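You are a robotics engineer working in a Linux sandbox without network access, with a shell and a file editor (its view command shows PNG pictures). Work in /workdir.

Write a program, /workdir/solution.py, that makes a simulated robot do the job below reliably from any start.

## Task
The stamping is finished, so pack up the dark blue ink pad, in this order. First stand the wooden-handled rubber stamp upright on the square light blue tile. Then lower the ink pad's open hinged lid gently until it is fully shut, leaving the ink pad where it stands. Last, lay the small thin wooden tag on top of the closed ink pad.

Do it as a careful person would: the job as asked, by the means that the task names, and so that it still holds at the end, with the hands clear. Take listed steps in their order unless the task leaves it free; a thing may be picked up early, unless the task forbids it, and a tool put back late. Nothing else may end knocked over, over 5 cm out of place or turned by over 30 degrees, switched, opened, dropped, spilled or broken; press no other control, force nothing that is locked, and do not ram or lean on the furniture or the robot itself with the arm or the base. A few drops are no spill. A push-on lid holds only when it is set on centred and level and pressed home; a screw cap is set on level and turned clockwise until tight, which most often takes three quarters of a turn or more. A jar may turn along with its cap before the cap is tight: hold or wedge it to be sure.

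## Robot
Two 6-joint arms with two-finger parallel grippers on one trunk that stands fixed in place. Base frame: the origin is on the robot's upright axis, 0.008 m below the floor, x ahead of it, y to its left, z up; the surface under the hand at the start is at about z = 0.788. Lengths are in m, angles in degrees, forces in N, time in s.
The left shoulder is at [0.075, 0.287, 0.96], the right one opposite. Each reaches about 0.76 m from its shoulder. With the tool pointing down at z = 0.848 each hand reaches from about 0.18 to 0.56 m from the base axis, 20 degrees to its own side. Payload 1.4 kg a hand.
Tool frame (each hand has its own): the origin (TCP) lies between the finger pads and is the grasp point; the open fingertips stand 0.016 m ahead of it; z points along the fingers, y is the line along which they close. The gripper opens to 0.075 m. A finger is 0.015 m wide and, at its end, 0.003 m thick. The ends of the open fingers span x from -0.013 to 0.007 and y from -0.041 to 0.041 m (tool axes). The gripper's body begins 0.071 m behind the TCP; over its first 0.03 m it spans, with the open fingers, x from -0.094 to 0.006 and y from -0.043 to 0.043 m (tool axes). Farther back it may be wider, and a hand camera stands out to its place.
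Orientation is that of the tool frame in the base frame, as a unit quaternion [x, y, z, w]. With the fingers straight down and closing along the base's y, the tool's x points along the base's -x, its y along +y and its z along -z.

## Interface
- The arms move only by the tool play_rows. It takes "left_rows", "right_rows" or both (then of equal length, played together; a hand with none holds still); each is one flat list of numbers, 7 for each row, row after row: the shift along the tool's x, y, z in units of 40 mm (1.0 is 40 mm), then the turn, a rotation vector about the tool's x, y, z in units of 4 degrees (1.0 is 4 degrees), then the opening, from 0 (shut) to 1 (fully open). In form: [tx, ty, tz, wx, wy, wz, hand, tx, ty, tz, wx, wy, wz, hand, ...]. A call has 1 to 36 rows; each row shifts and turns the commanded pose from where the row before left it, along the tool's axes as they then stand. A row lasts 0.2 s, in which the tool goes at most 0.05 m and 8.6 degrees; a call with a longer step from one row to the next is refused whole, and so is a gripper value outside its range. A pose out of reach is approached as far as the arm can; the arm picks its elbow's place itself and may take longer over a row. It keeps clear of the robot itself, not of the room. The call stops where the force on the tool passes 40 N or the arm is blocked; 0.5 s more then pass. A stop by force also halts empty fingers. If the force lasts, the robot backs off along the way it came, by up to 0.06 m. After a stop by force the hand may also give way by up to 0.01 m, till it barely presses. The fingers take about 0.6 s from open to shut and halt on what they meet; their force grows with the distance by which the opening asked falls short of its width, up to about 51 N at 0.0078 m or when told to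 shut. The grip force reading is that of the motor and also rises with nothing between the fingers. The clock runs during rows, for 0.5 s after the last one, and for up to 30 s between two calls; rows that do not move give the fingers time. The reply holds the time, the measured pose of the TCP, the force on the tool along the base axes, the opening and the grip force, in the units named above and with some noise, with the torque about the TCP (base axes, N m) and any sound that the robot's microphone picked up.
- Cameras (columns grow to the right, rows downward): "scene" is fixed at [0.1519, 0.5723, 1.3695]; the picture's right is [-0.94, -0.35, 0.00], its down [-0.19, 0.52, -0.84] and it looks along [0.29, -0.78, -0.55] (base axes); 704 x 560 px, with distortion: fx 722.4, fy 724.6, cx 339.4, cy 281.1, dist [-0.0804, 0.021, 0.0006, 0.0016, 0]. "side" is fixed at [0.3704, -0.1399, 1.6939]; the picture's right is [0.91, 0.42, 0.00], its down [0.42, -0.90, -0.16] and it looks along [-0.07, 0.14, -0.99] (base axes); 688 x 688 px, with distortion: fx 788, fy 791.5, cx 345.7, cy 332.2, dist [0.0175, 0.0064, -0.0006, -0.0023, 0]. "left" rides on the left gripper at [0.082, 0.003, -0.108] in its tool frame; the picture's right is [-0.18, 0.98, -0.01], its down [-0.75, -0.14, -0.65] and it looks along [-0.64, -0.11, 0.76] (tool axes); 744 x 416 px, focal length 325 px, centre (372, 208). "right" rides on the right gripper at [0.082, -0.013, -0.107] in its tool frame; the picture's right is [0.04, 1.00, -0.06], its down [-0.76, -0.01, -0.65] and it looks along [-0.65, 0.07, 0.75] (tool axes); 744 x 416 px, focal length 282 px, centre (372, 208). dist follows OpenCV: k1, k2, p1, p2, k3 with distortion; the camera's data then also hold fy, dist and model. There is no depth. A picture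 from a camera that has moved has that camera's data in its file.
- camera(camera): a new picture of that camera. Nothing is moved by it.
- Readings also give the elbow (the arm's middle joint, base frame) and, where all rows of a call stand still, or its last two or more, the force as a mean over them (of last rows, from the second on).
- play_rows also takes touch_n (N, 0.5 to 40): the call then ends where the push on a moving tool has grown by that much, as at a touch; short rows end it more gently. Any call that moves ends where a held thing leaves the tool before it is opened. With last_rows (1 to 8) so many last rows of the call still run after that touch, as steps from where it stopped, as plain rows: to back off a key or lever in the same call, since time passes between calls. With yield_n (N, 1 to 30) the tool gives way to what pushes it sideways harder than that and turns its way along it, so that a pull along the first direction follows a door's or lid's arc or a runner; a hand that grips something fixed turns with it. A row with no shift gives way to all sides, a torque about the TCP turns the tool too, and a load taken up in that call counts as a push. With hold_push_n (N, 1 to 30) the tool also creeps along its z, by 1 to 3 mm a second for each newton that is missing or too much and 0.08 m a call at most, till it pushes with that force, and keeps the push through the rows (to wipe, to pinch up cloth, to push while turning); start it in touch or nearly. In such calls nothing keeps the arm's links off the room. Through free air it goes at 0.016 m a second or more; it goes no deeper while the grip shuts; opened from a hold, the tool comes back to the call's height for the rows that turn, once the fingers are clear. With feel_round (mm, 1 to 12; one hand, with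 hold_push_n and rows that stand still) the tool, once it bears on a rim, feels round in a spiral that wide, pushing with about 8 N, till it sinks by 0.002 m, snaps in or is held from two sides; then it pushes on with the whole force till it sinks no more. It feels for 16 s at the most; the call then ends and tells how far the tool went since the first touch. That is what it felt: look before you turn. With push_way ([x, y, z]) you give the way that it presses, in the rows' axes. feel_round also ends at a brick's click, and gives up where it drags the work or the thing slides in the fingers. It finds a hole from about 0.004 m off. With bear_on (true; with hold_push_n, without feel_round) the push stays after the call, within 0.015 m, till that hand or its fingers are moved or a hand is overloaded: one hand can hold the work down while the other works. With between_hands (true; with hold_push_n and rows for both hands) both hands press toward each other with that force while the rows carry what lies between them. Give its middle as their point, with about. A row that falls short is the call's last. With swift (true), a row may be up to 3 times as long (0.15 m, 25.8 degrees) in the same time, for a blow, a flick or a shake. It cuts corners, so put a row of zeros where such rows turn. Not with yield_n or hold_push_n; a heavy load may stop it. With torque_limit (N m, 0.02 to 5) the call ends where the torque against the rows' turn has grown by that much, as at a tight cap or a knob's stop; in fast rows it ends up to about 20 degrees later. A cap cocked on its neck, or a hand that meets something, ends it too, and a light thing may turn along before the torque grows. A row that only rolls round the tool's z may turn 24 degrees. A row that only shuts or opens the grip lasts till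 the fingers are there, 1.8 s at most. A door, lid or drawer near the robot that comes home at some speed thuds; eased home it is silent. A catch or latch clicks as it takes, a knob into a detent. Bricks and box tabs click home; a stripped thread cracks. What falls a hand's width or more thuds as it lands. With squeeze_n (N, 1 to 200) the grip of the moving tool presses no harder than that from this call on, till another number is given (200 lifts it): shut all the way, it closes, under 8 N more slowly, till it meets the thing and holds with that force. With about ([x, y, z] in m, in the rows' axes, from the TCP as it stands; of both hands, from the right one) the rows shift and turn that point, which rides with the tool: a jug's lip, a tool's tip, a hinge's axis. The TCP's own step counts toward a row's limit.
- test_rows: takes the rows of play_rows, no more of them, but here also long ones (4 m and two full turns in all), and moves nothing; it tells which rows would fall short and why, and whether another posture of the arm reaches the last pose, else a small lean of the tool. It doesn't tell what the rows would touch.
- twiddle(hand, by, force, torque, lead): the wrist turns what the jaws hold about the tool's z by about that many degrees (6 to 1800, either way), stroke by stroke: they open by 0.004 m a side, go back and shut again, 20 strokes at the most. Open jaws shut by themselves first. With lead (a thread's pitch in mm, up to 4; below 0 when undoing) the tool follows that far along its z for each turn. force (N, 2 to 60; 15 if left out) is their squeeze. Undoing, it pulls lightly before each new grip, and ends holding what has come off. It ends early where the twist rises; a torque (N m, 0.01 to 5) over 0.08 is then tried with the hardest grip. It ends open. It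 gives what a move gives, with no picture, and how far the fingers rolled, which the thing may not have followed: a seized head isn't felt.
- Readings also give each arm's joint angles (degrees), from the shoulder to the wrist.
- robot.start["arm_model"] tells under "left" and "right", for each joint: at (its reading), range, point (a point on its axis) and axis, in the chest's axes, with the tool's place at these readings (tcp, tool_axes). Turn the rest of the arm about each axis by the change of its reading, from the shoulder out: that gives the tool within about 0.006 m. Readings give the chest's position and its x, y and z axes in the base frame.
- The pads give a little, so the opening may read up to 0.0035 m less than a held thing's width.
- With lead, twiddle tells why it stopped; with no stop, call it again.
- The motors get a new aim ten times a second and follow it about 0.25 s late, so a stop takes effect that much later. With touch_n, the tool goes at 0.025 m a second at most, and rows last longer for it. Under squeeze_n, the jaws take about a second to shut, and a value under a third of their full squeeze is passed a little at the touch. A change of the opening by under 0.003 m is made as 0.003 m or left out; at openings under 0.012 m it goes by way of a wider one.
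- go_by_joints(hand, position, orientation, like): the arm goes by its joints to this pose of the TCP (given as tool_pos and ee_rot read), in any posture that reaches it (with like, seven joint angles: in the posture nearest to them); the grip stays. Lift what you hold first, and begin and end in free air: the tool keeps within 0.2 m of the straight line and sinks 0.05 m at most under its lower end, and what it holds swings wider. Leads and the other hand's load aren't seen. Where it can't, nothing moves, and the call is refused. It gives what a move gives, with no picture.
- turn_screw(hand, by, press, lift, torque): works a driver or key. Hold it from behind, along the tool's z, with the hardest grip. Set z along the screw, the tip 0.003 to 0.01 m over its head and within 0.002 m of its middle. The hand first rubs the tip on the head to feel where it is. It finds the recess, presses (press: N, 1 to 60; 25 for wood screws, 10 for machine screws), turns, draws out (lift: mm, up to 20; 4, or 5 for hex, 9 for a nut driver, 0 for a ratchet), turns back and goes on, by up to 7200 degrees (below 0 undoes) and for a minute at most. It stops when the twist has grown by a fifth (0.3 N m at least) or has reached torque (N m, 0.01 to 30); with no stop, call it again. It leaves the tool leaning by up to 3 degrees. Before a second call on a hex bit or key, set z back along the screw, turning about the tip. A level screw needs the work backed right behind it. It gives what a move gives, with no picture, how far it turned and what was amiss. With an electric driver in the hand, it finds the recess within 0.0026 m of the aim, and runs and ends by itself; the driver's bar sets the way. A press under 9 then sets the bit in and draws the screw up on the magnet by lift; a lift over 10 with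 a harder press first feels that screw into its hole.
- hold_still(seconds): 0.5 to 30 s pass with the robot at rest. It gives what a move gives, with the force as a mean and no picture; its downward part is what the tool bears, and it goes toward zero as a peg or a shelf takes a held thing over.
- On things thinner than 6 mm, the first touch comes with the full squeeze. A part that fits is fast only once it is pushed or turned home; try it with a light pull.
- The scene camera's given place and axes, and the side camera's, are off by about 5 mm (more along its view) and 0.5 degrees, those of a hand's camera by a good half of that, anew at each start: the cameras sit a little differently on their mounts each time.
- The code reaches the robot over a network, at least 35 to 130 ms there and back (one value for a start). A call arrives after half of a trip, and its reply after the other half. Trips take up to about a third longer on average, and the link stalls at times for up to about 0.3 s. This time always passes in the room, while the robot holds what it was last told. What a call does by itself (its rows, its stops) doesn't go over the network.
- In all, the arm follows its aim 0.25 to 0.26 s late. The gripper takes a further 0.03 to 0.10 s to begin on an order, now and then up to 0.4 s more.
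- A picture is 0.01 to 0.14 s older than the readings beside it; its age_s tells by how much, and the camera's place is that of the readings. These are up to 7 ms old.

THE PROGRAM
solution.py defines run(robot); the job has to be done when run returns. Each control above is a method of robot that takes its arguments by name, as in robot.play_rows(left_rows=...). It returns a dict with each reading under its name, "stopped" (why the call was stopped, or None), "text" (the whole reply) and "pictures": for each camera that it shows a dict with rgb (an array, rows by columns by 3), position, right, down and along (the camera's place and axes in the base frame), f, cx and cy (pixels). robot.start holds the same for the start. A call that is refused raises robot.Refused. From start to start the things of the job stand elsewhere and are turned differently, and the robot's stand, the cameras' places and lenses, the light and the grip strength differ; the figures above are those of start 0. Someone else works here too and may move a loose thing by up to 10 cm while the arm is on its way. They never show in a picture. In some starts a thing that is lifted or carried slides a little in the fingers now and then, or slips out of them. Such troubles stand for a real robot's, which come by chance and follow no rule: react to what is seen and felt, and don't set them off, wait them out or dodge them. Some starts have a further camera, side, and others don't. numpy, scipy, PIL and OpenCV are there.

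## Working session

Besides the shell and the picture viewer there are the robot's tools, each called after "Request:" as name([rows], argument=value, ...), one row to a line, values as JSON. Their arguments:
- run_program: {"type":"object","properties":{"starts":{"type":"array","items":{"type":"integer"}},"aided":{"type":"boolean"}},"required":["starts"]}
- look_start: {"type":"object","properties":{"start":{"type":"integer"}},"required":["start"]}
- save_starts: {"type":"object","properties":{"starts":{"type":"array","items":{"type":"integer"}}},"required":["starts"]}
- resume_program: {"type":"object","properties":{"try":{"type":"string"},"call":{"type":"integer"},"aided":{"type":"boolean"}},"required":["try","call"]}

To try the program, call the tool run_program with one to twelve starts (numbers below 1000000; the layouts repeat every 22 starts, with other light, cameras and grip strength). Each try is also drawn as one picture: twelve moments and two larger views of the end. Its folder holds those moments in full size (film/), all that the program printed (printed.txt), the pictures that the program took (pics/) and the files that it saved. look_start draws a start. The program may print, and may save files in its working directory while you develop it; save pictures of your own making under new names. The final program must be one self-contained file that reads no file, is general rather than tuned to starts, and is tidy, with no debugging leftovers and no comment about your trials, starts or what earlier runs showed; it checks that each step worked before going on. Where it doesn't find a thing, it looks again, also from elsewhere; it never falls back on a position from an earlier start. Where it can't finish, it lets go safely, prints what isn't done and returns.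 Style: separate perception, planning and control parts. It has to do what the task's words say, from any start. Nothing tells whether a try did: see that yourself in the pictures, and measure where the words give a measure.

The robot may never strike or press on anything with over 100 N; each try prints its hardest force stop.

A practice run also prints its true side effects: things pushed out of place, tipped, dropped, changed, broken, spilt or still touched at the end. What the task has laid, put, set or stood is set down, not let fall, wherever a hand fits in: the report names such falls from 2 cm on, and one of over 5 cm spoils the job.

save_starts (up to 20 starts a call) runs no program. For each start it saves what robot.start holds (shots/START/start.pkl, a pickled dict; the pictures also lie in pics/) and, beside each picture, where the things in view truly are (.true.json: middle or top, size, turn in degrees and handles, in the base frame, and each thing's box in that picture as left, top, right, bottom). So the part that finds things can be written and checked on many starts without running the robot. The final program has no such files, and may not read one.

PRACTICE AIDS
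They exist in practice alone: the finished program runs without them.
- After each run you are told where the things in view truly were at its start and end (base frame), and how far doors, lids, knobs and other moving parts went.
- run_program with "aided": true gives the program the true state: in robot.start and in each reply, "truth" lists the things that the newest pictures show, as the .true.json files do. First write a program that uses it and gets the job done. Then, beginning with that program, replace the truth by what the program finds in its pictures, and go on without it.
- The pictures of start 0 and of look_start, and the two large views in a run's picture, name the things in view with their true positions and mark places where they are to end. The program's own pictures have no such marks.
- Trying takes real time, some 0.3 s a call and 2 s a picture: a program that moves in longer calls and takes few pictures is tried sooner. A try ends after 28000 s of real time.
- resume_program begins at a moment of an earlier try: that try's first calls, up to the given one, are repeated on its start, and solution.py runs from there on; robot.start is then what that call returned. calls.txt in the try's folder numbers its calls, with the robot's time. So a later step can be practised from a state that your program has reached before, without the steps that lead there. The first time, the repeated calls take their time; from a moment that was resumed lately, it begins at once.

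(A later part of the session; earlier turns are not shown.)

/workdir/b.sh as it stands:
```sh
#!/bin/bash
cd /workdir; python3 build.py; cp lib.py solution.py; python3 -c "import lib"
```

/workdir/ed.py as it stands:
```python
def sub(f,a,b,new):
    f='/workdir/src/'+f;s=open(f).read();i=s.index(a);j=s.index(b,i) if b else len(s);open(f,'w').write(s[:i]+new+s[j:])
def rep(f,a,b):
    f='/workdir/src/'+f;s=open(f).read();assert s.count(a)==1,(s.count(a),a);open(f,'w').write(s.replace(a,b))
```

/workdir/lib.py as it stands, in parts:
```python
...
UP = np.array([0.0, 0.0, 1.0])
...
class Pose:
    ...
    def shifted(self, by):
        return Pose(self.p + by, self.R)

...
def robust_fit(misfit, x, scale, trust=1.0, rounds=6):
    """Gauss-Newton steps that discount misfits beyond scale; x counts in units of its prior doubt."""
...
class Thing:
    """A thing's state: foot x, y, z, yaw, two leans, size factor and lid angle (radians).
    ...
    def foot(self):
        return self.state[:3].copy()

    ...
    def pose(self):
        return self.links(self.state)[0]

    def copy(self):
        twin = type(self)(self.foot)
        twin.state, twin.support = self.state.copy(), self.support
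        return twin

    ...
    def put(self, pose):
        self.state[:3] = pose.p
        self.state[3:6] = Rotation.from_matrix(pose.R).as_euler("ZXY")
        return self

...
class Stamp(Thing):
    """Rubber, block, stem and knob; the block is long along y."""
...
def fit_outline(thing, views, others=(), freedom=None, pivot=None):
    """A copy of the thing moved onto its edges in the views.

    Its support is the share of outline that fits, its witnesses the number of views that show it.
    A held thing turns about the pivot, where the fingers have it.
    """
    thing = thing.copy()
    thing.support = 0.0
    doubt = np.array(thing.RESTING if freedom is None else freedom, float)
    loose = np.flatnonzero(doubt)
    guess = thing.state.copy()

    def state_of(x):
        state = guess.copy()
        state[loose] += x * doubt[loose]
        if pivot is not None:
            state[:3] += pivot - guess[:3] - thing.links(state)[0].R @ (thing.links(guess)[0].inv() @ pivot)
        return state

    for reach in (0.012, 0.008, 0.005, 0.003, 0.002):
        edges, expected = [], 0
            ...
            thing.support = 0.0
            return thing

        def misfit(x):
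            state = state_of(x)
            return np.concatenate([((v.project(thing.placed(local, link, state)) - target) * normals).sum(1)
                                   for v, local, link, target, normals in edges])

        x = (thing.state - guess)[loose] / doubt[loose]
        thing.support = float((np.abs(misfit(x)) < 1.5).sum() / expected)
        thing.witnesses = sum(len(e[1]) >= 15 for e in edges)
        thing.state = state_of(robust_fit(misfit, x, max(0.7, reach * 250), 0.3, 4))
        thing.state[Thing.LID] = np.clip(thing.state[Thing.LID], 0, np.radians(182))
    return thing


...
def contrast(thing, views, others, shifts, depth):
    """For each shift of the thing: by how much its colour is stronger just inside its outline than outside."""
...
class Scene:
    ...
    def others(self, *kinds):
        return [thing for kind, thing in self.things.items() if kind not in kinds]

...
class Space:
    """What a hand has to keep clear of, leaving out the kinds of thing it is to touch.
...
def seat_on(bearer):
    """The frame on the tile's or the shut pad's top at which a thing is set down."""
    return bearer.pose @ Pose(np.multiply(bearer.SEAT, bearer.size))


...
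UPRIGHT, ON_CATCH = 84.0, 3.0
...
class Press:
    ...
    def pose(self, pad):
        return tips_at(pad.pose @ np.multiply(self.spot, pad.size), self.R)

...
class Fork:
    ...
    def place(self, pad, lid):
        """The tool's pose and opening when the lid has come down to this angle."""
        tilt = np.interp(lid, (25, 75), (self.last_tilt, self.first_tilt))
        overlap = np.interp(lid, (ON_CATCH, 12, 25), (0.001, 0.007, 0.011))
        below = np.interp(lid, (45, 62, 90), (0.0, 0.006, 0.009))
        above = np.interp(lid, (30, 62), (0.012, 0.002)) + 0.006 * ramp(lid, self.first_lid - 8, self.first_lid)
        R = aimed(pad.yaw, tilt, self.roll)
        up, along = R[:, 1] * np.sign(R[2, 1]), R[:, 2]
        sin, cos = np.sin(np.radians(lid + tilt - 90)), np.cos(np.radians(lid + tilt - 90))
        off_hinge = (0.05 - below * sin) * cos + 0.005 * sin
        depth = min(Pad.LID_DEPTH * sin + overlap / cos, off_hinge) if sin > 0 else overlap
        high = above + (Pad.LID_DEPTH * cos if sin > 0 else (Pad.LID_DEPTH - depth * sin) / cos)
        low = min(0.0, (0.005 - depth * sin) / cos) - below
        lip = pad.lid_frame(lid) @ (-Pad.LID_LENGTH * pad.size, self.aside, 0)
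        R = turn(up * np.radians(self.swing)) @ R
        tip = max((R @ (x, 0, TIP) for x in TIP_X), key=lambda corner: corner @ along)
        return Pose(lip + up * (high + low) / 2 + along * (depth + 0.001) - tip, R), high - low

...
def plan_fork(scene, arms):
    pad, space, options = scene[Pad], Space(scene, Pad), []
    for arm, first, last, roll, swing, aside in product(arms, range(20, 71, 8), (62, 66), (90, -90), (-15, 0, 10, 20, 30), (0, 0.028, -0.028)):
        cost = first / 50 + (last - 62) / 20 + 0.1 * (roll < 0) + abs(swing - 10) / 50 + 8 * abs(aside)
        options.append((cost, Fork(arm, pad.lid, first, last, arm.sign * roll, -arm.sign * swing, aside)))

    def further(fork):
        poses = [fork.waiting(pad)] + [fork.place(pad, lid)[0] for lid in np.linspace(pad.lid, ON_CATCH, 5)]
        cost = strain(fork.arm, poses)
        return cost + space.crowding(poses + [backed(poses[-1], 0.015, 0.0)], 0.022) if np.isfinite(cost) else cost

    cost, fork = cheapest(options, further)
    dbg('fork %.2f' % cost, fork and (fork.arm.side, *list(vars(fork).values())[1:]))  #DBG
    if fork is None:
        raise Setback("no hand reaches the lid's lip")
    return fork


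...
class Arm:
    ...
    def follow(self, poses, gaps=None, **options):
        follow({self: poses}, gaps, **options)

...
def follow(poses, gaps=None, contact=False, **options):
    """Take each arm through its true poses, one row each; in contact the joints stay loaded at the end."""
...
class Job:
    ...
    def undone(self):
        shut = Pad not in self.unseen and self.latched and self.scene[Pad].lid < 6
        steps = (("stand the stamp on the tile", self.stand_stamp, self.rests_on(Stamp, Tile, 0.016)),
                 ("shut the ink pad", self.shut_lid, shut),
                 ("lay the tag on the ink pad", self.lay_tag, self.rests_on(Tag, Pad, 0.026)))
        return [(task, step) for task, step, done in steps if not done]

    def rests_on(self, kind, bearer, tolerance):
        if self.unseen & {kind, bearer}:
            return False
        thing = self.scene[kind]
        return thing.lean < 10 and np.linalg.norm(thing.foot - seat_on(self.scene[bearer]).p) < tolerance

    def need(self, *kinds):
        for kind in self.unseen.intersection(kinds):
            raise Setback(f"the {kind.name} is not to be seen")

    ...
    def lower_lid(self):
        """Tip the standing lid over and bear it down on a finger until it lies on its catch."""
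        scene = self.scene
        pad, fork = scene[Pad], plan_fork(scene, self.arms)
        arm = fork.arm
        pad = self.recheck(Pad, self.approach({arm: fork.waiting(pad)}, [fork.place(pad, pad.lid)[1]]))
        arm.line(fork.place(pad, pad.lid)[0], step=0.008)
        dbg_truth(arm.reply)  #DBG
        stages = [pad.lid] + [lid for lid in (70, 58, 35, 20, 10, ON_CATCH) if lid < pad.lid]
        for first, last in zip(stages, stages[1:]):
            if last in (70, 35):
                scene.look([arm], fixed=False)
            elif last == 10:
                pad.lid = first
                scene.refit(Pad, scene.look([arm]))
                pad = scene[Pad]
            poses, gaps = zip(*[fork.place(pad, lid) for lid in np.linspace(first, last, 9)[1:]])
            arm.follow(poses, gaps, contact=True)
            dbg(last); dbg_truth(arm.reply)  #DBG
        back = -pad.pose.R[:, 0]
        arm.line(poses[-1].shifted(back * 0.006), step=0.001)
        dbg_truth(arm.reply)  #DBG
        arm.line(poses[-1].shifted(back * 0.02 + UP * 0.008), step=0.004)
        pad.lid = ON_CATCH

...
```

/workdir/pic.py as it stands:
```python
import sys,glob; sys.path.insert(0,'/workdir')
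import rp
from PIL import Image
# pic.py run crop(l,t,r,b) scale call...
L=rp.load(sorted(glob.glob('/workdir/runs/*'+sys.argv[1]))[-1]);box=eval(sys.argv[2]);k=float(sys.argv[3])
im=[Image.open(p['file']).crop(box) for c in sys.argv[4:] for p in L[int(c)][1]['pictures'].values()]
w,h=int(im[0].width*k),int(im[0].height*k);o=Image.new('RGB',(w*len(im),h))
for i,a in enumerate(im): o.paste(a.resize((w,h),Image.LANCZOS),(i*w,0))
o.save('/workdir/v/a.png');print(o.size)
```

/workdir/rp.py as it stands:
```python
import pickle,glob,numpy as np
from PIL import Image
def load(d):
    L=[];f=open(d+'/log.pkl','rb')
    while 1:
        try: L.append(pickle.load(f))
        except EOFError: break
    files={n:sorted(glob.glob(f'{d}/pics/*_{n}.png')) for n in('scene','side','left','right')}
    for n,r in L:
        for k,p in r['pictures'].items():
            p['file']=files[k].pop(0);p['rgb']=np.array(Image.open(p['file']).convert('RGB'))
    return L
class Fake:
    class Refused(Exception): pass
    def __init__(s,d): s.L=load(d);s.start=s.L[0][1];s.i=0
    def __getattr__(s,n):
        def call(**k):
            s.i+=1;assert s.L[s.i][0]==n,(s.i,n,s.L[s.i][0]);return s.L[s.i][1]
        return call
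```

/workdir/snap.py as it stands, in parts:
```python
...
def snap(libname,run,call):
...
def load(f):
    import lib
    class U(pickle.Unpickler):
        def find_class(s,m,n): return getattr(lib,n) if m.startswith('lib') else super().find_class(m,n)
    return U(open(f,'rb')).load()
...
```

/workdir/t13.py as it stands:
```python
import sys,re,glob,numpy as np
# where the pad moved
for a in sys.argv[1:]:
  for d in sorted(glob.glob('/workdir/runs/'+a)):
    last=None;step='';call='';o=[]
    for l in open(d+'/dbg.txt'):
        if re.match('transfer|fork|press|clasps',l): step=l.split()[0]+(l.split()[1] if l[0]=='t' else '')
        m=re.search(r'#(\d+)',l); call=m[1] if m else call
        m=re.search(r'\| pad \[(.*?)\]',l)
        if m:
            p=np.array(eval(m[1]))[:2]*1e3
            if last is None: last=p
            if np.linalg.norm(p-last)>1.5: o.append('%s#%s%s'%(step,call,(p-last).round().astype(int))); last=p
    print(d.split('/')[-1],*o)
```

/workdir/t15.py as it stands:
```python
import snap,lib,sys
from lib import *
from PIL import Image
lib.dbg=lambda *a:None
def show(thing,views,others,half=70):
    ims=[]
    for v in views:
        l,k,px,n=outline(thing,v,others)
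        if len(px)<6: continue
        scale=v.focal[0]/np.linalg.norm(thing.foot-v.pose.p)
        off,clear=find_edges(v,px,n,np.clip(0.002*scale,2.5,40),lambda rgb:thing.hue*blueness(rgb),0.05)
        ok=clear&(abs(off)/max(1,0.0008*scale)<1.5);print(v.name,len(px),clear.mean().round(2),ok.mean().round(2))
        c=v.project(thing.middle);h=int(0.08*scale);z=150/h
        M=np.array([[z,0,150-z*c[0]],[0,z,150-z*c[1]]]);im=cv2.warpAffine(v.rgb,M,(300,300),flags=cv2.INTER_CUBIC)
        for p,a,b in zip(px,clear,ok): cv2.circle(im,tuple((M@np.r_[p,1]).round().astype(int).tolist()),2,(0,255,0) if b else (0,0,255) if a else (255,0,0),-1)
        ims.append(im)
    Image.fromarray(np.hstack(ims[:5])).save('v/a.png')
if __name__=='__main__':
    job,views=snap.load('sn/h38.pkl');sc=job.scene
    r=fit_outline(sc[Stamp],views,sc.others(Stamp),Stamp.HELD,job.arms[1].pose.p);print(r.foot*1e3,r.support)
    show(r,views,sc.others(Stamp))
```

Request:
run_program(starts=[19,41,7,8,12,22], aided=true)

```text
start 19: the program ran to its end; ended at 398 s after 225 calls; force stops 0; side effects: none; picture: runs/038_start19/film.png
truly, at the start (base frame, m): rubber stamp middle [0.732, -0.079, 0.833], turned -97.0 degrees; drip tile middle [0.541, 0.008, 0.788], turned -10.0 degrees; ink pad lid middle [0.751, -0.081, 0.829], turned to 95.4 degrees (shut 0.0, open 180.0); wooden tag middle [0.714, 0.06, 0.786], turned -33.0 degrees; ink pad middle [0.706, -0.076, 0.792], turned -97.0 degrees
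truly, at the end (base frame, m): rubber stamp middle [0.537, 0.01, 0.825], turned -99.0 degrees; drip tile middle [0.541, 0.008, 0.788], turned -10.0 degrees; ink pad lid middle [0.71, -0.074, 0.798], turned to 0.0 degrees (shut 0.0, open 180.0); wooden tag middle [0.72, -0.075, 0.802], turned 33.0 degrees; ink pad middle [0.71, -0.074, 0.792], turned -94.0 degrees; button middle [0.72, -0.275, 0.786], turned -7.0 degrees; tall jute-wrapped can middle [0.814, 0.042, 0.842], turned -155.0 degrees; button middle [0.709, -0.355, 0.786], turned 123.0 degrees; button middle [0.769, -0.281, 0.786], turned 37.0 degrees
truly, parts that move: ink pad lid turns from 0 (shut) to 180 (open) degrees: 95.4 at the start, -0 to 180 on the way, 0 at the end; glue gun trigger turns from 0 (shut) to 24 (open) degrees: -0 at the start, -0 to -0 on the way, -0 at the end
The stamp stands on the tile, the ink pad is shut and the tag lies on it.

start 41: the program ran to its end; ended at 268 s after 159 calls; force stops 0; side effects: none; picture: runs/038_start41/film.png
truly, at the start (base frame, m): rubber stamp middle [0.732, -0.079, 0.833], turned -97.0 degrees; drip tile middle [0.541, 0.008, 0.788], turned -10.0 degrees; ink pad lid middle [0.751, -0.081, 0.829], turned to 95.4 degrees (shut 0.0, open 180.0); wooden tag middle [0.714, 0.06, 0.786], turned -33.0 degrees; ink pad middle [0.706, -0.076, 0.792], turned -97.0 degrees
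truly, at the end (base frame, m): rubber stamp middle [0.54, 0.009, 0.825], turned -100.0 degrees; drip tile middle [0.541, 0.008, 0.788], turned -10.0 degrees; ink pad lid middle [0.711, -0.077, 0.798], turned to -0.0 degrees (shut 0.0, open 180.0); wooden tag middle [0.719, -0.08, 0.802], turned 30.0 degrees; ink pad middle [0.711, -0.077, 0.792], turned -96.0 degrees; button middle [0.72, -0.275, 0.786], turned -7.0 degrees; tall jute-wrapped can middle [0.814, 0.042, 0.842], turned -155.0 degrees; button middle [0.709, -0.355, 0.786], turned 123.0 degrees; button middle [0.769, -0.281, 0.786], turned 37.0 degrees; button middle [0.811, -0.287, 0.786], turned -127.0 degrees
truly, parts that move: ink pad lid turns from 0 (shut) to 180 (open) degrees: 95.4 at the start, -0 to 95.6 on the way, -0 at the end; glue gun trigger turns from 0 (shut) to 24 (open) degrees: -0 at the start, -0 to -0 on the way, -0 at the end; loaded hot glue stick slides from 0 (shut) to 46 (open) mm: 0 at the start, 0 to 0 on the way, 0 at the end
The stamp stands on the tile, the ink pad is shut and the tag lies on it.

start 7: the program ran to its end; ended at 264 s after 162 calls; force stops 0; side effects: none; picture: runs/038_start7/film.png
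truly, at the start (base frame, m): rubber stamp middle [0.719, 0.041, 0.835], turned -90.0 degrees; drip tile middle [0.594, -0.044, 0.79], turned 172.0 degrees; ink pad lid middle [0.766, 0.041, 0.79], turned to 180.0 degrees (shut 0.0, open 180.0); wooden tag middle [0.522, 0.252, 0.789], turned -17.0 degrees; ink pad middle [0.693, 0.041, 0.794], turned -90.0 degrees
truly, at the end (base frame, m): rubber stamp middle [0.592, -0.043, 0.828], turned -84.0 degrees; drip tile middle [0.594, -0.044, 0.79], turned 172.0 degrees; ink pad lid middle [0.695, 0.04, 0.8], turned to -0.0 degrees (shut 0.0, open 180.0); wooden tag middle [0.704, 0.041, 0.804], turned -37.0 degrees; ink pad middle [0.695, 0.04, 0.794], turned -91.0 degrees; button middle [0.713, -0.223, 0.789], turned 81.0 degrees; button middle [0.742, -0.124, 0.789], turned -43.0 degrees; button middle [0.779, -0.113, 0.789], turned -97.0 degrees; short jute-wrapped can middle [0.806, 0.142, 0.82], turned -93.0 degrees; button middle [0.785, -0.262, 0.789], turned 24.0 degrees; button middle [0.814, -0.161, 0.789], turned 7.0 degrees; crayon middle [0.729, -0.39, 0.791], turned -133.0 degrees
truly, parts that move: ink pad lid turns from 0 (shut) to 180 (open) degrees: 180 at the start, -0 to 180 on the way, -0 at the end; glue gun trigger turns from 0 (shut) to 24 (open) degrees: -0 at the start, -0 to -0 on the way, -0 at the end; loaded hot glue stick slides from 0 (shut) to 46 (open) mm: 0 at the start, 0 to 0 on the way, 0 at the end
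The stamp stands on the tile, the ink pad is shut and the tag lies on it.

start 8: the program ran to its end; ended at 217 s after 127 calls; force stops 0; side effects: none; picture: runs/038_start8/film.png
truly, at the start (base frame, m): rubber stamp middle [0.722, 0.09, 0.83], turned -83.0 degrees; drip tile middle [0.545, -0.032, 0.785], turned -170.0 degrees; ink pad lid middle [0.738, 0.092, 0.827], turned to 90.7 degrees (shut 0.0, open 180.0); wooden tag middle [0.527, 0.12, 0.784], turned 113.0 degrees; ink pad middle [0.696, 0.087, 0.789], turned -83.0 degrees
truly, at the end (base frame, m): rubber stamp middle [0.541, -0.032, 0.822], turned -82.0 degrees; drip tile middle [0.545, -0.032, 0.785], turned -170.0 degrees; ink pad lid middle [0.699, 0.089, 0.795], turned to -0.0 degrees (shut 0.0, open 180.0); wooden tag middle [0.707, 0.091, 0.799], turned 149.0 degrees; ink pad middle [0.699, 0.089, 0.789], turned -85.0 degrees; button middle [0.773, -0.124, 0.784], turned 113.0 degrees; crayon middle [0.747, -0.282, 0.786], turned -101.0 degrees; tall jute-wrapped can middle [0.781, 0.27, 0.839], turned -81.0 degrees; button middle [0.824, -0.138, 0.784], turned -94.0 degrees; button middle [0.829, -0.083, 0.784], turned 60.0 degrees; button middle [0.844, -0.117, 0.784], turned -58.0 degrees
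truly, parts that move: ink pad lid turns from 0 (shut) to 180 (open) degrees: 90.7 at the start, -0 to 92.6 on the way, -0 at the end; glue gun trigger turns from 0 (shut) to 24 (open) degrees: -0 at the start, -0 to -0 on the way, -0 at the end
The stamp stands on the tile, the ink pad is shut and the tag lies on it.

start 12: the program ran to its end; ended at 207 s after 121 calls; force stops 0; side effects: none; picture: runs/038_start12/film.png
truly, at the start (base frame, m): 
truly, at the end (base frame, m): rubber stamp middle [0.277, -0.046, 0.819], turned -161.0 degrees; drip tile middle [0.279, -0.049, 0.781], turned 32.0 degrees; ink pad lid middle [0.459, -0.025, 0.792], turned to 0.0 degrees (shut 0.0, open 180.0); wooden tag middle [0.47, -0.026, 0.795], turned 92.0 degrees; ink pad middle [0.459, -0.025, 0.785], turned -88.0 degrees; button middle [0.504, -0.248, 0.78], turned -1.0 degrees; button middle [0.553, -0.226, 0.78], turned -14.0 degrees; button middle [0.587, -0.205, 0.78], turned -80.0 degrees; tall jute-wrapped can middle [0.624, 0.149, 0.832], turned -115.0 degrees; crayon middle [0.487, -0.368, 0.782], turned -119.0 degrees; button middle [0.566, -0.282, 0.78], turned 13.0 degrees; button middle [0.543, -0.337, 0.78], turned 101.0 degrees; wide blue brush middle [0.446, 0.439, 0.784], turned -121.0 degrees
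truly, parts that move: ink pad lid turns from 0 (shut) to 180 (open) degrees: 90.7 at the start, 0 to 93.1 on the way, 0 at the end; glue gun trigger turns from 0 (shut) to 24 (open) degrees: -0 at the start, -0 to -0 on the way, -0 at the end
The stamp stands on the tile, the ink pad is shut and the tag lies on it.

start 22: the program ran to its end; ended at 240 s after 134 calls; force stops 0; side effects: none; picture: runs/038_start22/film.png
truly, at the start (base frame, m): rubber stamp middle [0.495, 0.007, 0.837], turned -83.0 degrees; drip tile middle [0.337, -0.086, 0.791], turned 54.0 degrees; ink pad lid middle [0.511, 0.009, 0.833], turned to 90.7 degrees (shut 0.0, open 180.0); wooden tag middle [0.335, 0.065, 0.79], turned 175.0 degrees; ink pad middle [0.469, 0.004, 0.795], turned -83.0 degrees; short jute-wrapped can middle [0.579, 0.104, 0.821], turned -88.0 degrees; button middle [0.536, -0.248, 0.79], turned 60.0 degrees; button middle [0.516, -0.287, 0.79], turned 161.0 degrees; button middle [0.582, -0.181, 0.79], turned -2.0 degrees; tall jute-wrapped can middle [0.675, 0.161, 0.843], turned -31.0 degrees; red paint pot middle [0.624, 0.321, 0.811], turned -25.0 degrees; wide blue brush middle [0.469, 0.487, 0.795], turned -96.0 degrees; button middle [0.592, -0.254, 0.79], turned 33.0 degrees; thin red brush middle [0.52, 0.453, 0.792], turned -84.0 degrees; button middle [0.63, -0.147, 0.79], turned -98.0 degrees
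truly, at the end (base frame, m): rubber stamp middle [0.334, -0.087, 0.829], turned -49.0 degrees; drip tile middle [0.337, -0.086, 0.791], turned 54.0 degrees; ink pad lid middle [0.47, 0.004, 0.802], turned to 0.0 degrees (shut 0.0, open 180.0); wooden tag middle [0.487, 0.005, 0.806], turned 97.0 degrees; ink pad middle [0.47, 0.004, 0.795], turned -83.0 degrees; wide blue brush middle [0.469, 0.487, 0.795], turned -96.0 degrees; button middle [0.516, -0.287, 0.79], turned 161.0 degrees; thin red brush middle [0.52, 0.453, 0.792], turned -84.0 degrees; button middle [0.536, -0.248, 0.79], turned 60.0 degrees; crayon middle [0.547, -0.399, 0.792], turned -111.0 degrees; red paint cap middle [0.57, 0.436, 0.794], turned -56.0 degrees; button middle [0.592, -0.254, 0.79], turned 33.0 degrees; eraser middle [0.544, -0.517, 0.794], turned -80.0 degrees; red paint pot middle [0.624, 0.321, 0.811], turned -25.0 degrees; button middle [0.582, -0.181, 0.79], turned -2.0 degrees; short jute-wrapped can middle [0.579, 0.104, 0.821], turned -88.0 degrees
truly, parts that move: ink pad lid turns from 0 (shut) to 180 (open) degrees: 90.7 at the start, -0 to 90.7 on the way, 0 at the end; glue gun trigger turns from 0 (shut) to 24 (open) degrees: -0 at the start, -0 to -0 on the way, -0 at the end; loaded hot glue stick slides from 0 (shut) to 46 (open) mm: 0 at the start, 0 to 0 on the way, 0 at the end
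The stamp stands on the tile, the ink pad is shut and the tag lies on it.
```

```bash
cd /workdir && python3 s2.py 038_start19 1 | cut -c1-1100 | sed -n 3,6p; for s in 19 41 7 8 12 22; do python3 s2.py 038_start$s 0 | tr '\n' ' ' | sed 's/====//g' | cut -c1-1100; echo; done
```

```text
==== stand_stamp transfer stamp 0.41 (right [3.  -0.  55.3] tilt 66 hd -6->-10 [538.9 5.6 791.9] 0 room 17 62) NOREG NOREG look[-4.6 0.5 0.4] refit stamp ([0.2 1.  0.  0.  0.  -0.7] s0.98 c0.66 lid 0.0) refit stamp ([0.2 -0.2 0.  0.  0.  -0.4] s0.98 c0.72 lid 0.0) {stamp [.733 -0.079 .833] (-97.0 0)} {stamp [.541 .005 .839] (-99.0 0) lid 95.5} NOREG variants [0:0.88+0.52 0:0.95+0.54 0:0.88+0.52] refit stamp ([1.8 -0.8 0.5 -0.3 -2.1 0.5] s0.95 c0.54 lid 0.0) refit tile ([-1.2 0.8 0.  0.  0.  -1.6] s0.71 c0.51 lid 0.0) variants [0:0.95+0.47 0:0.95+0.47 0:0.92+0.47] refit stamp ([0.4 -0.3 -0.1 -0.3 -0.2 -1.5] s0.95 c0.47 lid 0.0) {stamp [.539 .01 .825] (-99.0 3)} {stamp [.537 .01 .825] (-99.0 0)} 
==== survey look[-1.6 2.8 -0.4] variants [95:0.99+0.81 None 95:0.98+0.81 None] refit ink pad ([-0.  0.1 0.  0.  0.  -0.1] s0.99 c0.81 lid 94.9) refit tile ([1.4 -0.3 0.  0.  0.  1.8] s0.83 c0.69 lid 0.0) refit stamp ([-2.9 1.4 0.  0.  0.  0.8] s0.95 c0.75 lid 0.0) refit tag ([-0.2 0.1 0.  0.  0.  -0.3] s0.99 c0.62 lid 0.0) 
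==== shut_lid fork 1.85 (right 94.91020009040432 52 62 -90 30 -0.028) look[-1.7 -3. -0.2] refit ink pad ([-0.5 -0.1 0.  0.  0.  0.2] s0.97 c0.87 lid 95.7) 70 {lid 180.0 pad [.706 -0.076 .792] (-96.0 0)} 58 35 20 refit ink pad None 10 3.0 {pad [.706 -0.076 .792] (-97.0 0)} {pad [.706 -0.076 .792] (-96.0 0)} 
==== survey look[-1.4 2.9 -1.5] variants [None 59:0.70+0.59 None 179:0.95+0.76] refit ink pad ([-0.9 0.2 0.  0.  0.  0.1] s0.95 c0.76 lid 179.2) refit tile ([-0.  0.1 0.  0.  0.  0.1] s0.85 c0.72 lid 0.0) refit stamp ([0. 0. 0. 0. 0. -0.] s0.95 c0.76 lid 0.0) refit tag ([-0.  0.  0.  0.  0.  0.1] s0.98 c0.62 lid 0.0) 
038_start19   survey   stand_stamp transfer stamp 0.41 (right [3.  -0.  55.3] tilt 66 hd -6->-10 [538.9 5.6 791.9] 0 room 17 62) NOREG NOREG NOREG   survey   shut_lid fork 1.85 (right 94.91020009040432 52 62 -90 30 -0.028) refit ink pad None   survey   shut_lid press 2.25 (left [68.9 -40.5 -60.2] [-47.3 37.9 -79.6] (-0.015 0.025 0.0137)) clasps [[inf inf inf inf] [inf 8.2 6.0 6.2]] [inf inf inf inf 10.2] [(right 0.032 0.07 [85.2 36.5 -37.5] [-39.3 91.9 -0. ] 17)]   survey   shut_lid fork 1.82 (right 77.46676251707463 44 62 -90 30 -0.028)   survey   shut_lid press 1.06 (right [75.4 26.3 -60.2] [-33.  94.4 0. ] (-0.024 0 (0.020548099339321068))) <#151  0.0 heard: click>   survey   lay_tag transfer tag inf None transfer tag 1.55 (left [18.  -0.  15.5] tilt 51 hd -33->15 [575.  125.  786.5] 0 room 12 85)   survey   lay_tag transfer tag 2.57 (right [8.  -0.  15.5] tilt 51 hd 15->26 [697.9 -74.8 802.1] 0 room 17 23) NOREG   survey 

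038_start41   survey   stand_stamp transfer stamp 0.43 (right [-3.  0.1 55.1] tilt 66 hd -6->-12 [538.1 6.7 792.3] 0 room 17 59)   survey   shut_lid fork 1.96 (right 95.87893836686737 52 62 -90 30 -0.028)   survey   shut_lid press 1.06 (right [75.5 26.2 -60.2] [-32.8 94.5 0. ] (-0.024 0 (0.01990247087378328))) <#87  0.0 heard: click>   survey   lay_tag transfer tag inf None transfer tag 1.43 (left [18.  -0.  15.5] tilt 51 hd -33->15 [575.  125.  786.9] 0 room 13 85)   survey   lay_tag transfer tag 2.63 (right [8.  -0.  15.5] tilt 51 hd 15->24 [698.4 -75.6 802.5] 0 room 19 24)   survey 

038_start7   survey   stand_stamp transfer stamp 0.31 (left [0.  0.  55.2] tilt 65 hd -21->-15 [590.3 -41.3 797. ] 0 room 29 93)   survey   shut_lid press 3.68 (right [70.1 38.3 -60.2] [-47.9 87.8 0. ] (-0.015 -0.025 0.0137)) press 1.40 (left [73.9 -30.2 -60.2] [37.8 92.6 0. ] (0.005 0.025 0.0137)) clasps [[inf 13.3 8.3 7.3] [inf inf 14.1 10.5]] [inf inf 22.4 17.8 12.9 13.9] [(left 0.022 0.07 [83.1 -41.1 -37.5] [-44.4 -89.6 -0. ] 23)]   survey   shut_lid fork 1.54 (left 83.51650818448128 52 62 -90 0 0)   survey   shut_lid press 0.98 (left [65.4 -26.8 -70.7] [37.9 92.5 0. ] (-0.024 0 (0.020297143885746896))) <#122  0.0 heard: click>   survey   lay_tag transfer tag 0.81 (left [8.  -0.  15.5] tilt 51 hd -17->-30 [681.4 42.5 807.1] 0 room 68 26)   survey 

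038_start8   survey   stand_stamp transfer stamp 0.26 (left [-3. -0. 56.] tilt 66 hd 6->10 [545.8 -33.9 784.5] 0 room 24 60)   survey   shut_lid fork 1.79 (left 91.78026543307183 60 62 90 -10 0.028)   survey   shut_lid press 0.94 (left [67.1 -22.3 -70.7] [31.5 94.9 0. ] (-0.024 0 (0.021023254218582702))) <#87  0.0 heard: click>   survey   lay_tag transfer tag 0.86 (left [8.  -0.  15.5] tilt 51 hd -67->-25 [694.4 86.3 794.7] 0 room 71 30)   survey 

038_start12   survey   stand_stamp transfer stamp 0.13 (left [-3.  0.  55.6] tilt 54 hd 1->-74 [277.4 -45.3 784.4] 0 room 77 54) refit stamp None refit stamp None   survey   shut_lid fork 1.92 (right 93.26298709360502 20 62 -90 10 0.028)   survey   shut_lid press 0.11 (right [7.2 5.  -99.6] [-57.1 82.1 0. ] (-0.024 0 (0.02066810318164925))) <#82  0.0 heard: click>   survey   lay_tag transfer tag 0.17 (left [-1.1 0.  17.4] tilt 20 hd -51->-89 [449.7 -23.8 794.5] 0 room 91 44)   survey 

038_start22   survey   stand_stamp transfer stamp 0.06 (right [-3.  -0.  55.4] tilt 54 hd 7->40 [337.2 -84.7 794.5] 0 room 85 29)   survey   shut_lid fork 2.58 (left 90.66202896105519 20 62 90 -30 0)   survey   shut_lid press 0.26 (left [18.2 -13.2 -97.4] [58.6 81.  0. ] (-0.024 0 (0.021023254218582702))) <#85  0.0 heard: click>   survey   lay_tag transfer tag 0.20 (left [-4.1 0.  17. ] tilt 10 hd -5->-83 [460.3 4.  804.4] 0 room 79 22)   survey 
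```

```bash
cd /workdir && python3 s2.py 038_start19 2 shut_lid | cut -c1-260 | head -12; ls runs/038_start19/pics | grep png | sed -n 28,42p | tr '\n' ' '; python3 s2.py 038_start12 1 stand_stamp | cut -c1-1200
```

```text
038_start19 
==== shut_lid fork 1.85 (right 94.91020009040432 52 62 -90 30 -0.028) 
t 81.1 #47 l 17 [261.5 430.1 1027.9] F [1.1 -0.1 0.5] gap 74.9 miss [1.5 0.1 1.4 0.1 -0.5 0.2] 
t 86.6 #48 r 24 [707. -131.3 932.3] F [-6.5 -2.2 -0.3] gap 53.0 miss [-0.9 -0.9 1.6 -0. -0.1 -0.1] look right (223 200 0.1) True [-1.7 -3. -0.2 0.1 0.4 -0.1] 
t 89.1 #50 r 4 [707.8 -130.8 906.8] F [-2.6 -0.5 0.8] gap 53.0 miss [-0.1 -0.5 4.8 0. -0.4 -0.1] look right (214 204 0.11) True [0.3 -0.7 -0.2 0. 0.1 -0. ] 
t 92.1 #52 r 7 [708. -131. 874.2] F [-2.9 -1.4 -0.2] gap 53.0 miss [0.2 -0.7 2.3 0.1 -0.3 0.1] look right (269 257 0.1) True [-0.2 0.6 -0.2 -0. 0.1 0.1] refit ink pad ([-0.5 -0.1 0.  0.  0.  0.2] s0.97 c0.87 lid 95.7) 
t 95.5 #55 r 9 [741.6 -112.2 848.5] F [-3.8 -1. 0.4] gap 53.0 miss [0.2 -0.7 1.2 -0. -0.3 -0.2] {stamp [.537 .01 .825] (-99.0 0) tile [.541 .008 .788] (-10.0 0) lid 95.5 tag [.714 .06 .786] (-33.0 0) pad [.706 -0.076 .792] (-97.0 0)} look right (212 209 0.12) 
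t 98.4 #57 r 8 [710.2 -107.2 861.7] F [7.8 2. -1.3] gap 21.1 miss [-0.4 0.9 2.2 -0.1 -0.2 -0. ] 70 {lid 180.0 pad [.706 -0.076 .792] (-96.0 0)} 
t 101.2 #58 r 8 [698.7 -105.5 859.6] F [6.5 1.5 -2.3] gap 15.2 miss [0.8 1.2 1.9 -0.2 -0.1 0.1] 58 look right (210 201 0.1) True [0.6 -1.1 -0.4 -0. 0. -0. ] 
t 104.1 #60 r 8 [678.2 -103.7 848.9] F [3.1 0.1 0.8] gap 17.9 miss [0.6 0.7 3.3 -0.3 -0.7 0.3] 35 
t 106.3 #61 r 8 [666.2 -101.7 827.8] F [0.5 0.3 2.2] gap 21.1 miss [-1.2 1.5 -3.7 -0.5 0.4 -0.1] 20 look right (207 191 0.19) True [1.1 -0.5 1.2 0. -0.1 -0. ] refit ink pad None 
t 109.3 #64 r 8 [662.3 -101.7 821.4] F [0.6 -0.7 2.3] gap 21.1 miss [1.2 0.8 -0.1 -0. -0.5 0. ] 10 
059_right.png 061_right.png 064_scene.png 065_right.png 067_right.png 071_right.png 075_scene.png 076_right.png 086_scene.png 087_left.png 088_right.png 091_right.png 092_left.png 094_right.png 095_left.png 038_start12 
==== stand_stamp transfer stamp 0.13 (left [-3.  0.  55.6] tilt 54 hd 1->-74 [277.4 -45.3 784.4] 0 room 77 54) refit stamp ([0.3 -0.1 0.  0.  0.  -0.4] s1.00 c0.87 lid 0.0) refit stamp ([0.7 0.1 0.  0.  0.  0. ] s1.00 c0.74 lid 0.0) variants [None None None] refit stamp None refit tile ([0.4 0.2 0.  0.  0.  0.5] s0.80 c0.60 lid 0.0) variants [None None None] refit stamp None
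```

```bash
cd /workdir && python3 pic.py 038_start19 100,0,644,330 1.3 54 56; python3 snap.py lib38 038_start12 30 sn/h12.pkl; cp v/a.png v/b.png; cat > t24.py <<'E'
from t15 import *
job,views=snap.load('sn/h12.pkl');sc=job.scene;arm=job.arms[0]
th=sc[Stamp];th=th.copy().put(th.pose.shifted(-UP*0.008))
r=fit_outline(th,views,sc.others(Stamp),Stamp.HELD,arm.pose.p);print(r.foot*1e3,r.support,r.lean,contrast(r,views,sc.others(Stamp),np.zeros((1,3)),0.004))
show(r,views,sc.others(Stamp))
a=np.array(Image.open('v/a.png'));b=np.array(Image.open('v/b.png'));w=max(a.shape[1],b.shape[1])
Image.fromarray(np.vstack([np.pad(x,((0,0),(0,w-x.shape[1]),(0,0))) for x in (b,a)])).save('v/a.png')
E
python3 t24.py
```

```text
(1414, 429)
[278.4 -39.  798. ] 0.22807017543859648 7.173478797803376 [0.6]
scene 24 1.0 0.96
left 183 1.0 0.82
right 20 1.0 0.8
```

View /workdir/v/a.png

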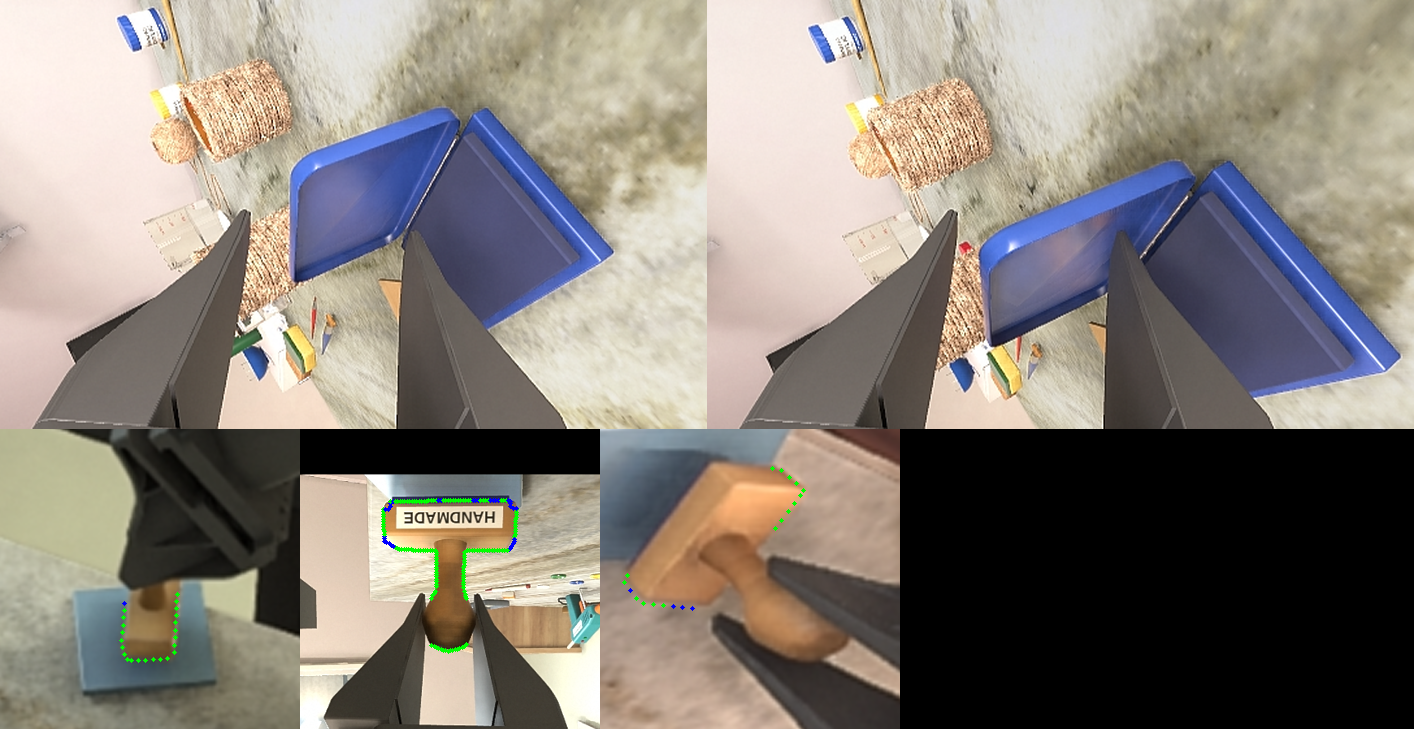

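```bash
cd /workdir && python3 - <<'E'
from ed import *
rep('p2_shapes.py','''        x = (thing.state - guess)[loose] / doubt[loose]
        thing.support''','''        thing.support''')
rep('p2_shapes.py','''        thing.state = state_of(robust_fit(misfit, x, max(0.7, reach * 250), 0.3, 4))
        thing.state[Thing.LID] = np.clip(thing.state[Thing.LID], 0, np.radians(182))
''','''        x = robust_fit(misfit, x, max(0.7, reach * 250), 0.3, 4)
        if doubt[Thing.LID]:
            x[-1] = np.clip(x[-1], *(np.radians((0, 182)) - guess[Thing.LID]) / doubt[Thing.LID])
        thing.state = state_of(x)
''')
rep('p2_shapes.py','''    guess = thing.state.copy()

    def state_of''','''    guess, x = thing.state.copy(), np.zeros(len(loose))

    def state_of''')
rep('p6_lid.py','''        overlap = np.interp(lid, (ON_CATCH, 12, 25), (0.001, 0.007, 0.011))
        below = np.interp(lid, (45, 62, 90), (0.0, 0.006, 0.009))
''','''        sin, cos = np.sin(np.radians(lid + tilt - 90)), np.cos(np.radians(lid + tilt - 90))
        overlap = np.interp(lid, (ON_CATCH, 12, 25, 70, 88), (0.001, 0.007, 0.011, 0.011, 0.008))
        below = np.interp(lid, (45, 62, 85), (0.0, 0.0055, 0.008)) / cos
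''')
rep('p6_lid.py','''        sin, cos = np.sin(np.radians(lid + tilt - 90)), np.cos(np.radians(lid + tilt - 90))
        off_hinge''','''        off_hinge''')
rep('p6_lid.py','''    pad, space, options = scene[Pad], Space(scene, Pad), []
    for arm, first, last, roll, swing, aside in product(arms, range(20, 71, 8),''','''    pad, space, options = scene[Pad], Space(scene, Pad), []
    hooking = [tilt for tilt in range(20, 71, 8) if tilt + pad.lid < 165]
    for arm, first, last, roll, swing, aside in product(arms, hooking,''')
rep('p8_job.py','''            arm.follow(poses, gaps, contact=True)
''','''            trailing = (arm.gap,) * 2 * (last == 70)  # the arm is slower than the fingers
            arm.follow(poses, trailing + gaps, contact=True)
''')
E
./b.sh; cp lib.py lib39.py; python3 t24.py; python3 t13.py '038*' | cut -c1-400
```

```text
[278.2 -39.1 798.1] 0.881578947368421 7.877479267325769 [0.6]
scene 24 1.0 0.96
left 184 0.99 0.89
right 20 1.0 0.75
038_start12
038_start19 clasps#89[1 2] transfertag#177[2 1]
038_start22
038_start41 fork#59[ 3 -1] transfertag#140[2 0]
038_start7 transfertag#147[ 2 -1]
038_start8 fork#58[3 2]
```

```bash
cd /workdir && cat > t25.py <<'E'
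import pickle,glob,sys,numpy as np
for d in sorted(glob.glob('runs/'+sys.argv[1])):
    try: f=open(d+'/log.pkl','rb')
    except: continue
    L=[]
    try:
        while 1: L.append(pickle.load(f))
    except EOFError: pass
    out=[];t0=None
    for n,r in L:
        T={t['name']:t for t in r.get('truth',[])}
        if 'wooden tag' in T and 'ink pad' in T:
            a,b=np.array(T['wooden tag']['centre']),np.array(T['ink pad']['centre'])
            if np.linalg.norm((a-b)[:2])<0.05 and a[2]-b[2]<0.0125 and 't' in r:
                t0=t0 or r['t'];s='%.0fs:%.0f'%(r['t']-t0,(a-b)[0]*1e3)
                out.append(s)
    if out: print(d[5:],' '.join(out))
E
python3 t25.py '0[23]*' | tail -42 | cut -c1-200
```

```text
030_start0 0s:-5 2s:-2 5s:3 7s:6 8s:7 13s:11
030_start1 0s:-5 2s:-2 5s:4 7s:7 8s:9 12s:13
030_start10 0s:-5 2s:-2 5s:4 6s:6 8s:8 13s:11
030_start2 0s:-6 2s:-4 5s:-1 6s:1 8s:2 11s:4
030_start3 0s:-6 2s:-3 5s:3 6s:5 8s:7 12s:11
030_start5 0s:-5 2s:-3 5s:2 7s:4 8s:5 14s:8
030_start6 0s:-2 3s:2 5s:4 6s:5 10s:8
030_start8 0s:-5 2s:-3 5s:1 7s:3 8s:5 13s:8
032_start18 0s:-4 2s:-1 4s:4 6s:6 8s:8 12s:11
032_start20 0s:-8 2s:-4 5s:1 6s:3 8s:5 12s:10
032_start25 0s:-9 2s:-6 5s:0 7s:3 8s:5 13s:8
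032_start30 0s:-8 1s:-7 2s:-4 4s:-1 8s:4
032_start33 0s:-7 2s:-5 5s:1 6s:3 8s:5 12s:11
032_start36 0s:-8 2s:-5 5s:1 6s:3 8s:5 12s:10 19s:15
032_start37 0s:-7 2s:-4 5s:1 7s:3 8s:5 13s:11
032_start38 0s:-7 2s:-4 5s:0 6s:2 8s:3 12s:6
032_start39 0s:-7 2s:-7 5s:-6 6s:-6 8s:-6 12s:-6
033_start29 0s:-7 2s:-5 5s:0 6s:2 8s:3 12s:7
033_start34 0s:7
033_start37 0s:-7 2s:-4 5s:5 7s:7 8s:9 13s:12
033_start38 0s:-9 2s:-7 5s:-2 6s:0 8s:2 12s:5
036_start13 0s:-9 2s:-8 5s:-3 7s:-1 8s:0 13s:4
036_start21 0s:-9 2s:-6 5s:-1 6s:1 8s:3 12s:7
036_start4 0s:-9 2s:-7 5s:0 6s:2 8s:4 12s:9
036_start9 0s:-9 2s:-6 5s:-1 6s:2 8s:4 13s:10
038_start12 0s:10
038_start19 0s:-3 3s:2 5s:4 6s:5 10s:9
038_start22 0s:-5 3s:1 5s:4 6s:6 11s:10 16s:13 22s:15 30s:16
038_start41 0s:-6 2s:-4 5s:0 6s:2 8s:4 12s:7
038_start7 0s:-3 3s:1 4s:3 6s:5 10s:8
038_start8 0s:-9 2s:-7 5s:-2 7s:1 8s:3 12s:7
```

```bash
cd /workdir && python3 s2.py 032_start39 1 | tail -4 | cut -c1-1000; python3 - <<'E'
import pickle
for d in ('032_start39','038_start22'):
    f=open('/workdir/runs/%s/log.pkl'%d,'rb');L=[]
    try:
        while 1: L.append(pickle.load(f))
    except EOFError: pass
    print([t for t in L[-1][1]['truth'] if 'pad' in t['name'] or 'tag' in t['name']])
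    print([t['now'] for n,r in L[-45:] for t in r.get('truth',[]) if 'lid' in t['name']])
E
```

```text
==== shut_lid press 0.90 (right [65.2 27.4 -70.7] [-38.8 92.2 0. ] (-0.021 0 (0.020761454830783555))) refit ink pad ([0.1 0.2 0.  0.  0.  -0.1] s0.99 c0.91 lid 4.1) 2 {lid 2.2} <#127  0.0 heard: click> 4 {lid -0.0 pad [.656 -0.051 .79] (-90.0 0)} refit ink pad ([0.  -0.1 0.  0.  0.  0.1] s0.98 c0.90 lid 0.6) 
==== survey variants [2:0.99+0.90 2:0.99+0.90 None None] refit ink pad ([-0.1 -0.1 0.  0.  0.  -0. ] s0.99 c0.90 lid 1.6) refit tile ([-0.1 0.  0.  0.  0.  0.1] s0.91 c0.69 lid 0.0) refit stamp ([0. 0. 0. 0. 0. 0.] s0.99 c0.79 lid 0.0) refit tag ([0. -0. 0. 0. 0. -0.] s0.95 c0.77 lid 0.0) 
==== lay_tag transfer tag 0.80 (right [-6.4 0.  16.3] tilt 45 hd 68->30 [649.1 -48.8 796.8] 0 room 97 37) refit tag ([-0.7 -1.2 0.  0.  0.  0.2] s0.98 c0.83 lid 0.0) refit tag ([-0.5 -1.7 0.  0.  0.  0.1] s0.91 c0.63 lid 0.0) {tag [.491 .053 .785] (-112.0 0)} {tag [.652 -0.048 .814] (-150.0 0)} refit tag ([2.2 1.2 -1.  0.2 -0.3 0.1] s0.88 c0.56 lid 0.0) variants [0:0.97+0.86 None None None] refit ink pad ([0.1 0.1 0.  0.  0.  0.1] s0.97 c0.86 lid 0.3) {tag [.649 -0.051 .801] (-150.0 0)} {lid -0.0 tag [.649 -0.05 .8] (-150.0 0) pad [.656 -0.049 .79] (-90.0 0)} 
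==== survey {lid -0.0 pad [.655 -0.049 .79] (-90.0 0)} variants [2:0.93+0.79 2:0.92+0.79 None None] refit ink pad ([-0.8 1.2 0.  0.  0.  -0.3] s0.93 c0.79 lid 1.6) refit tile ([0.1 -0.  0.  0.  0.  -0.1] s0.93 c0.70 lid 0.0) refit stamp ([0.  0.1 0.  0.  0.  -0. ] s0.99 c0.78 lid 0.0) refit tag ([1.2 1.  0.  0.  0.  -0.5] s1.00 c0.68 lid 0.0)
[{'name': 'ink pad lid', 'centre': [0.655, -0.049, 0.797], 'moves': 'turns', 'axis': [0.0, 1.0, 0.0], 'pivot': [0.692, -0.049, 0.791], 'now': -0.0, 'shut_open': [0.0, 180.0]}, {'name': 'wooden tag', 'centre': [0.649, -0.05, 0.8], 'size': [0.08, 0.05, 0.003], 'yaw': -150.0, 'tilt': 0, 'foot_top_z': [0.799, 0.802]}, {'name': 'ink pad', 'centre': [0.655, -0.049, 0.79], 'size': [0.11, 0.071, 0.014], 'yaw': -90.0, 'tilt': 0, 'foot_top_z': [0.783, 0.797]}]
[-0.0, -0.0, -0.0, -0.0, -0.0, -0.0, -0.0, -0.0, -0.0, -0.0, -0.0, -0.0, -0.0, -0.0, -0.0, -0.0, -0.0, -0.0, -0.0, -0.0, -0.0, -0.0, -0.0, -0.0, -0.0, -0.0, -0.0, -0.0, -0.0, -0.0, -0.0, -0.0, -0.0, -0.0, -0.0, -0.0, -0.0, -0.0, -0.0, -0.0, -0.0, -0.0, -0.0, -0.0, -0.0]
[{'name': 'ink pad lid', 'centre': [0.47, 0.004, 0.802], 'moves': 'turns', 'axis': [-0.12, 0.99, 0.0], 'pivot': [0.506, 0.008, 0.796], 'now': 0.0, 'shut_open': [0.0, 180.0]}, {'name': 'wooden tag', 'centre': [0.487, 0.005, 0.806], 'size': [0.08, 0.05, 0.003], 'yaw': 97.0, 'tilt': 0, 'foot_top_z': [0.804, 0.807]}, {'name': 'ink pad', 'centre': [0.47, 0.004, 0.795], 'size': [0.11, 0.071, 0.014], 'yaw': -83.0, 'tilt': 0, 'foot_top_z': [0.788, 0.802]}]
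[-0.0, 0.0, 0.0, -0.0, 0.0, 0.0, 0.0, 0.0, 0.0, 0.0, -0.0, 0.0, 0.0, -0.0, 0.0, 0.0, 0.0, 0.0, -0.0, 0.0, 0.0, 0.0, 0.0, 0.0, 0.0, 0.0, 0.0, -0.0, 0.0, 0.0, -0.0, 0.0, -0.0, -0.0, -0.0, 0.0, 0.0, -0.0, -0.0, -0.0, 0.0, 0.0, 0.0, 0.0, 0.0]
```

```bash
cd /workdir && python3 s2.py 038_start22 1 | tail -1 | cut -c1-1500; python3 - <<'E'
from ed import *
rep('p8_job.py','self.rests_on(Stamp, Tile, 0.016)','self.rests_on(Stamp, Tile, 0.014)')
rep('p8_job.py','self.rests_on(Tag, Pad, 0.026)','self.rests_on(Tag, Pad, 0.027)')
sub('p8_job.py','    def rests_on','    def need','''    def rests_on(self, kind, bearer, tolerance):
        """Whether the thing is seen level on the bearer, so near the middle of its top."""
        if self.unseen & {kind, bearer}:
            return False
        thing, below = self.scene[kind], self.scene[bearer]
        return thing.lean < 10 and np.linalg.norm(thing.foot - (*below.foot[:2], seat_on(below).p[2])) < tolerance

''')
E
./b.sh; cp lib.py lib39.py
```

```text
==== survey {lid .0 tag [.48 .004 .806] (97.0 0)} variants [2:0.73+0.65 None None None] refit ink pad ([0.3 -0.6 0.  0.  0.  -0.1] s0.73 c0.65 lid 1.7) {tag [.483 .004 .806] (97.0 0)} variants [1:0.80+0.75 None None None] refit ink pad ([0.2 -0.3 0.  0.  0.  -0. ] s0.80 c0.75 lid 1.1) {lid -0.0 tag [.485 .005 .806] (97.0 0)} variants [1:0.84+0.80 None None None] refit ink pad ([-0.  -0.3 0.  0.  0.  -0. ] s0.84 c0.80 lid 0.9) refit tile ([0.3 -0.1 0.  0.  0.  0.5] s0.88 c0.50 lid 0.0) refit stamp ([0.1 -0.1 0.  0.  0.  -0.4] s0.86 c0.84 lid 0.0) refit tag ([23.1 1.  0.  0.  0.  0.2] s0.76 c0.73 lid 0.0) {lid .0 tag [.486 .005 .806] (97.0 0)} variants [1:0.85+0.80 None None None] refit ink pad ([0. -0. 0. 0. 0. -0.] s0.85 c0.80 lid 0.8) refit tile ([-0.2 -0.2 0.  0.  0.  -0.3] s0.82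 c0.52 lid 0.0) refit stamp ([-0.  0.  0.  0.  0.  -0.1] s0.89 c0.85 lid 0.0) refit tag ([23.3 1.  0.  0.  0.  0.2] s0.78 c0.71 lid 0.0)
```

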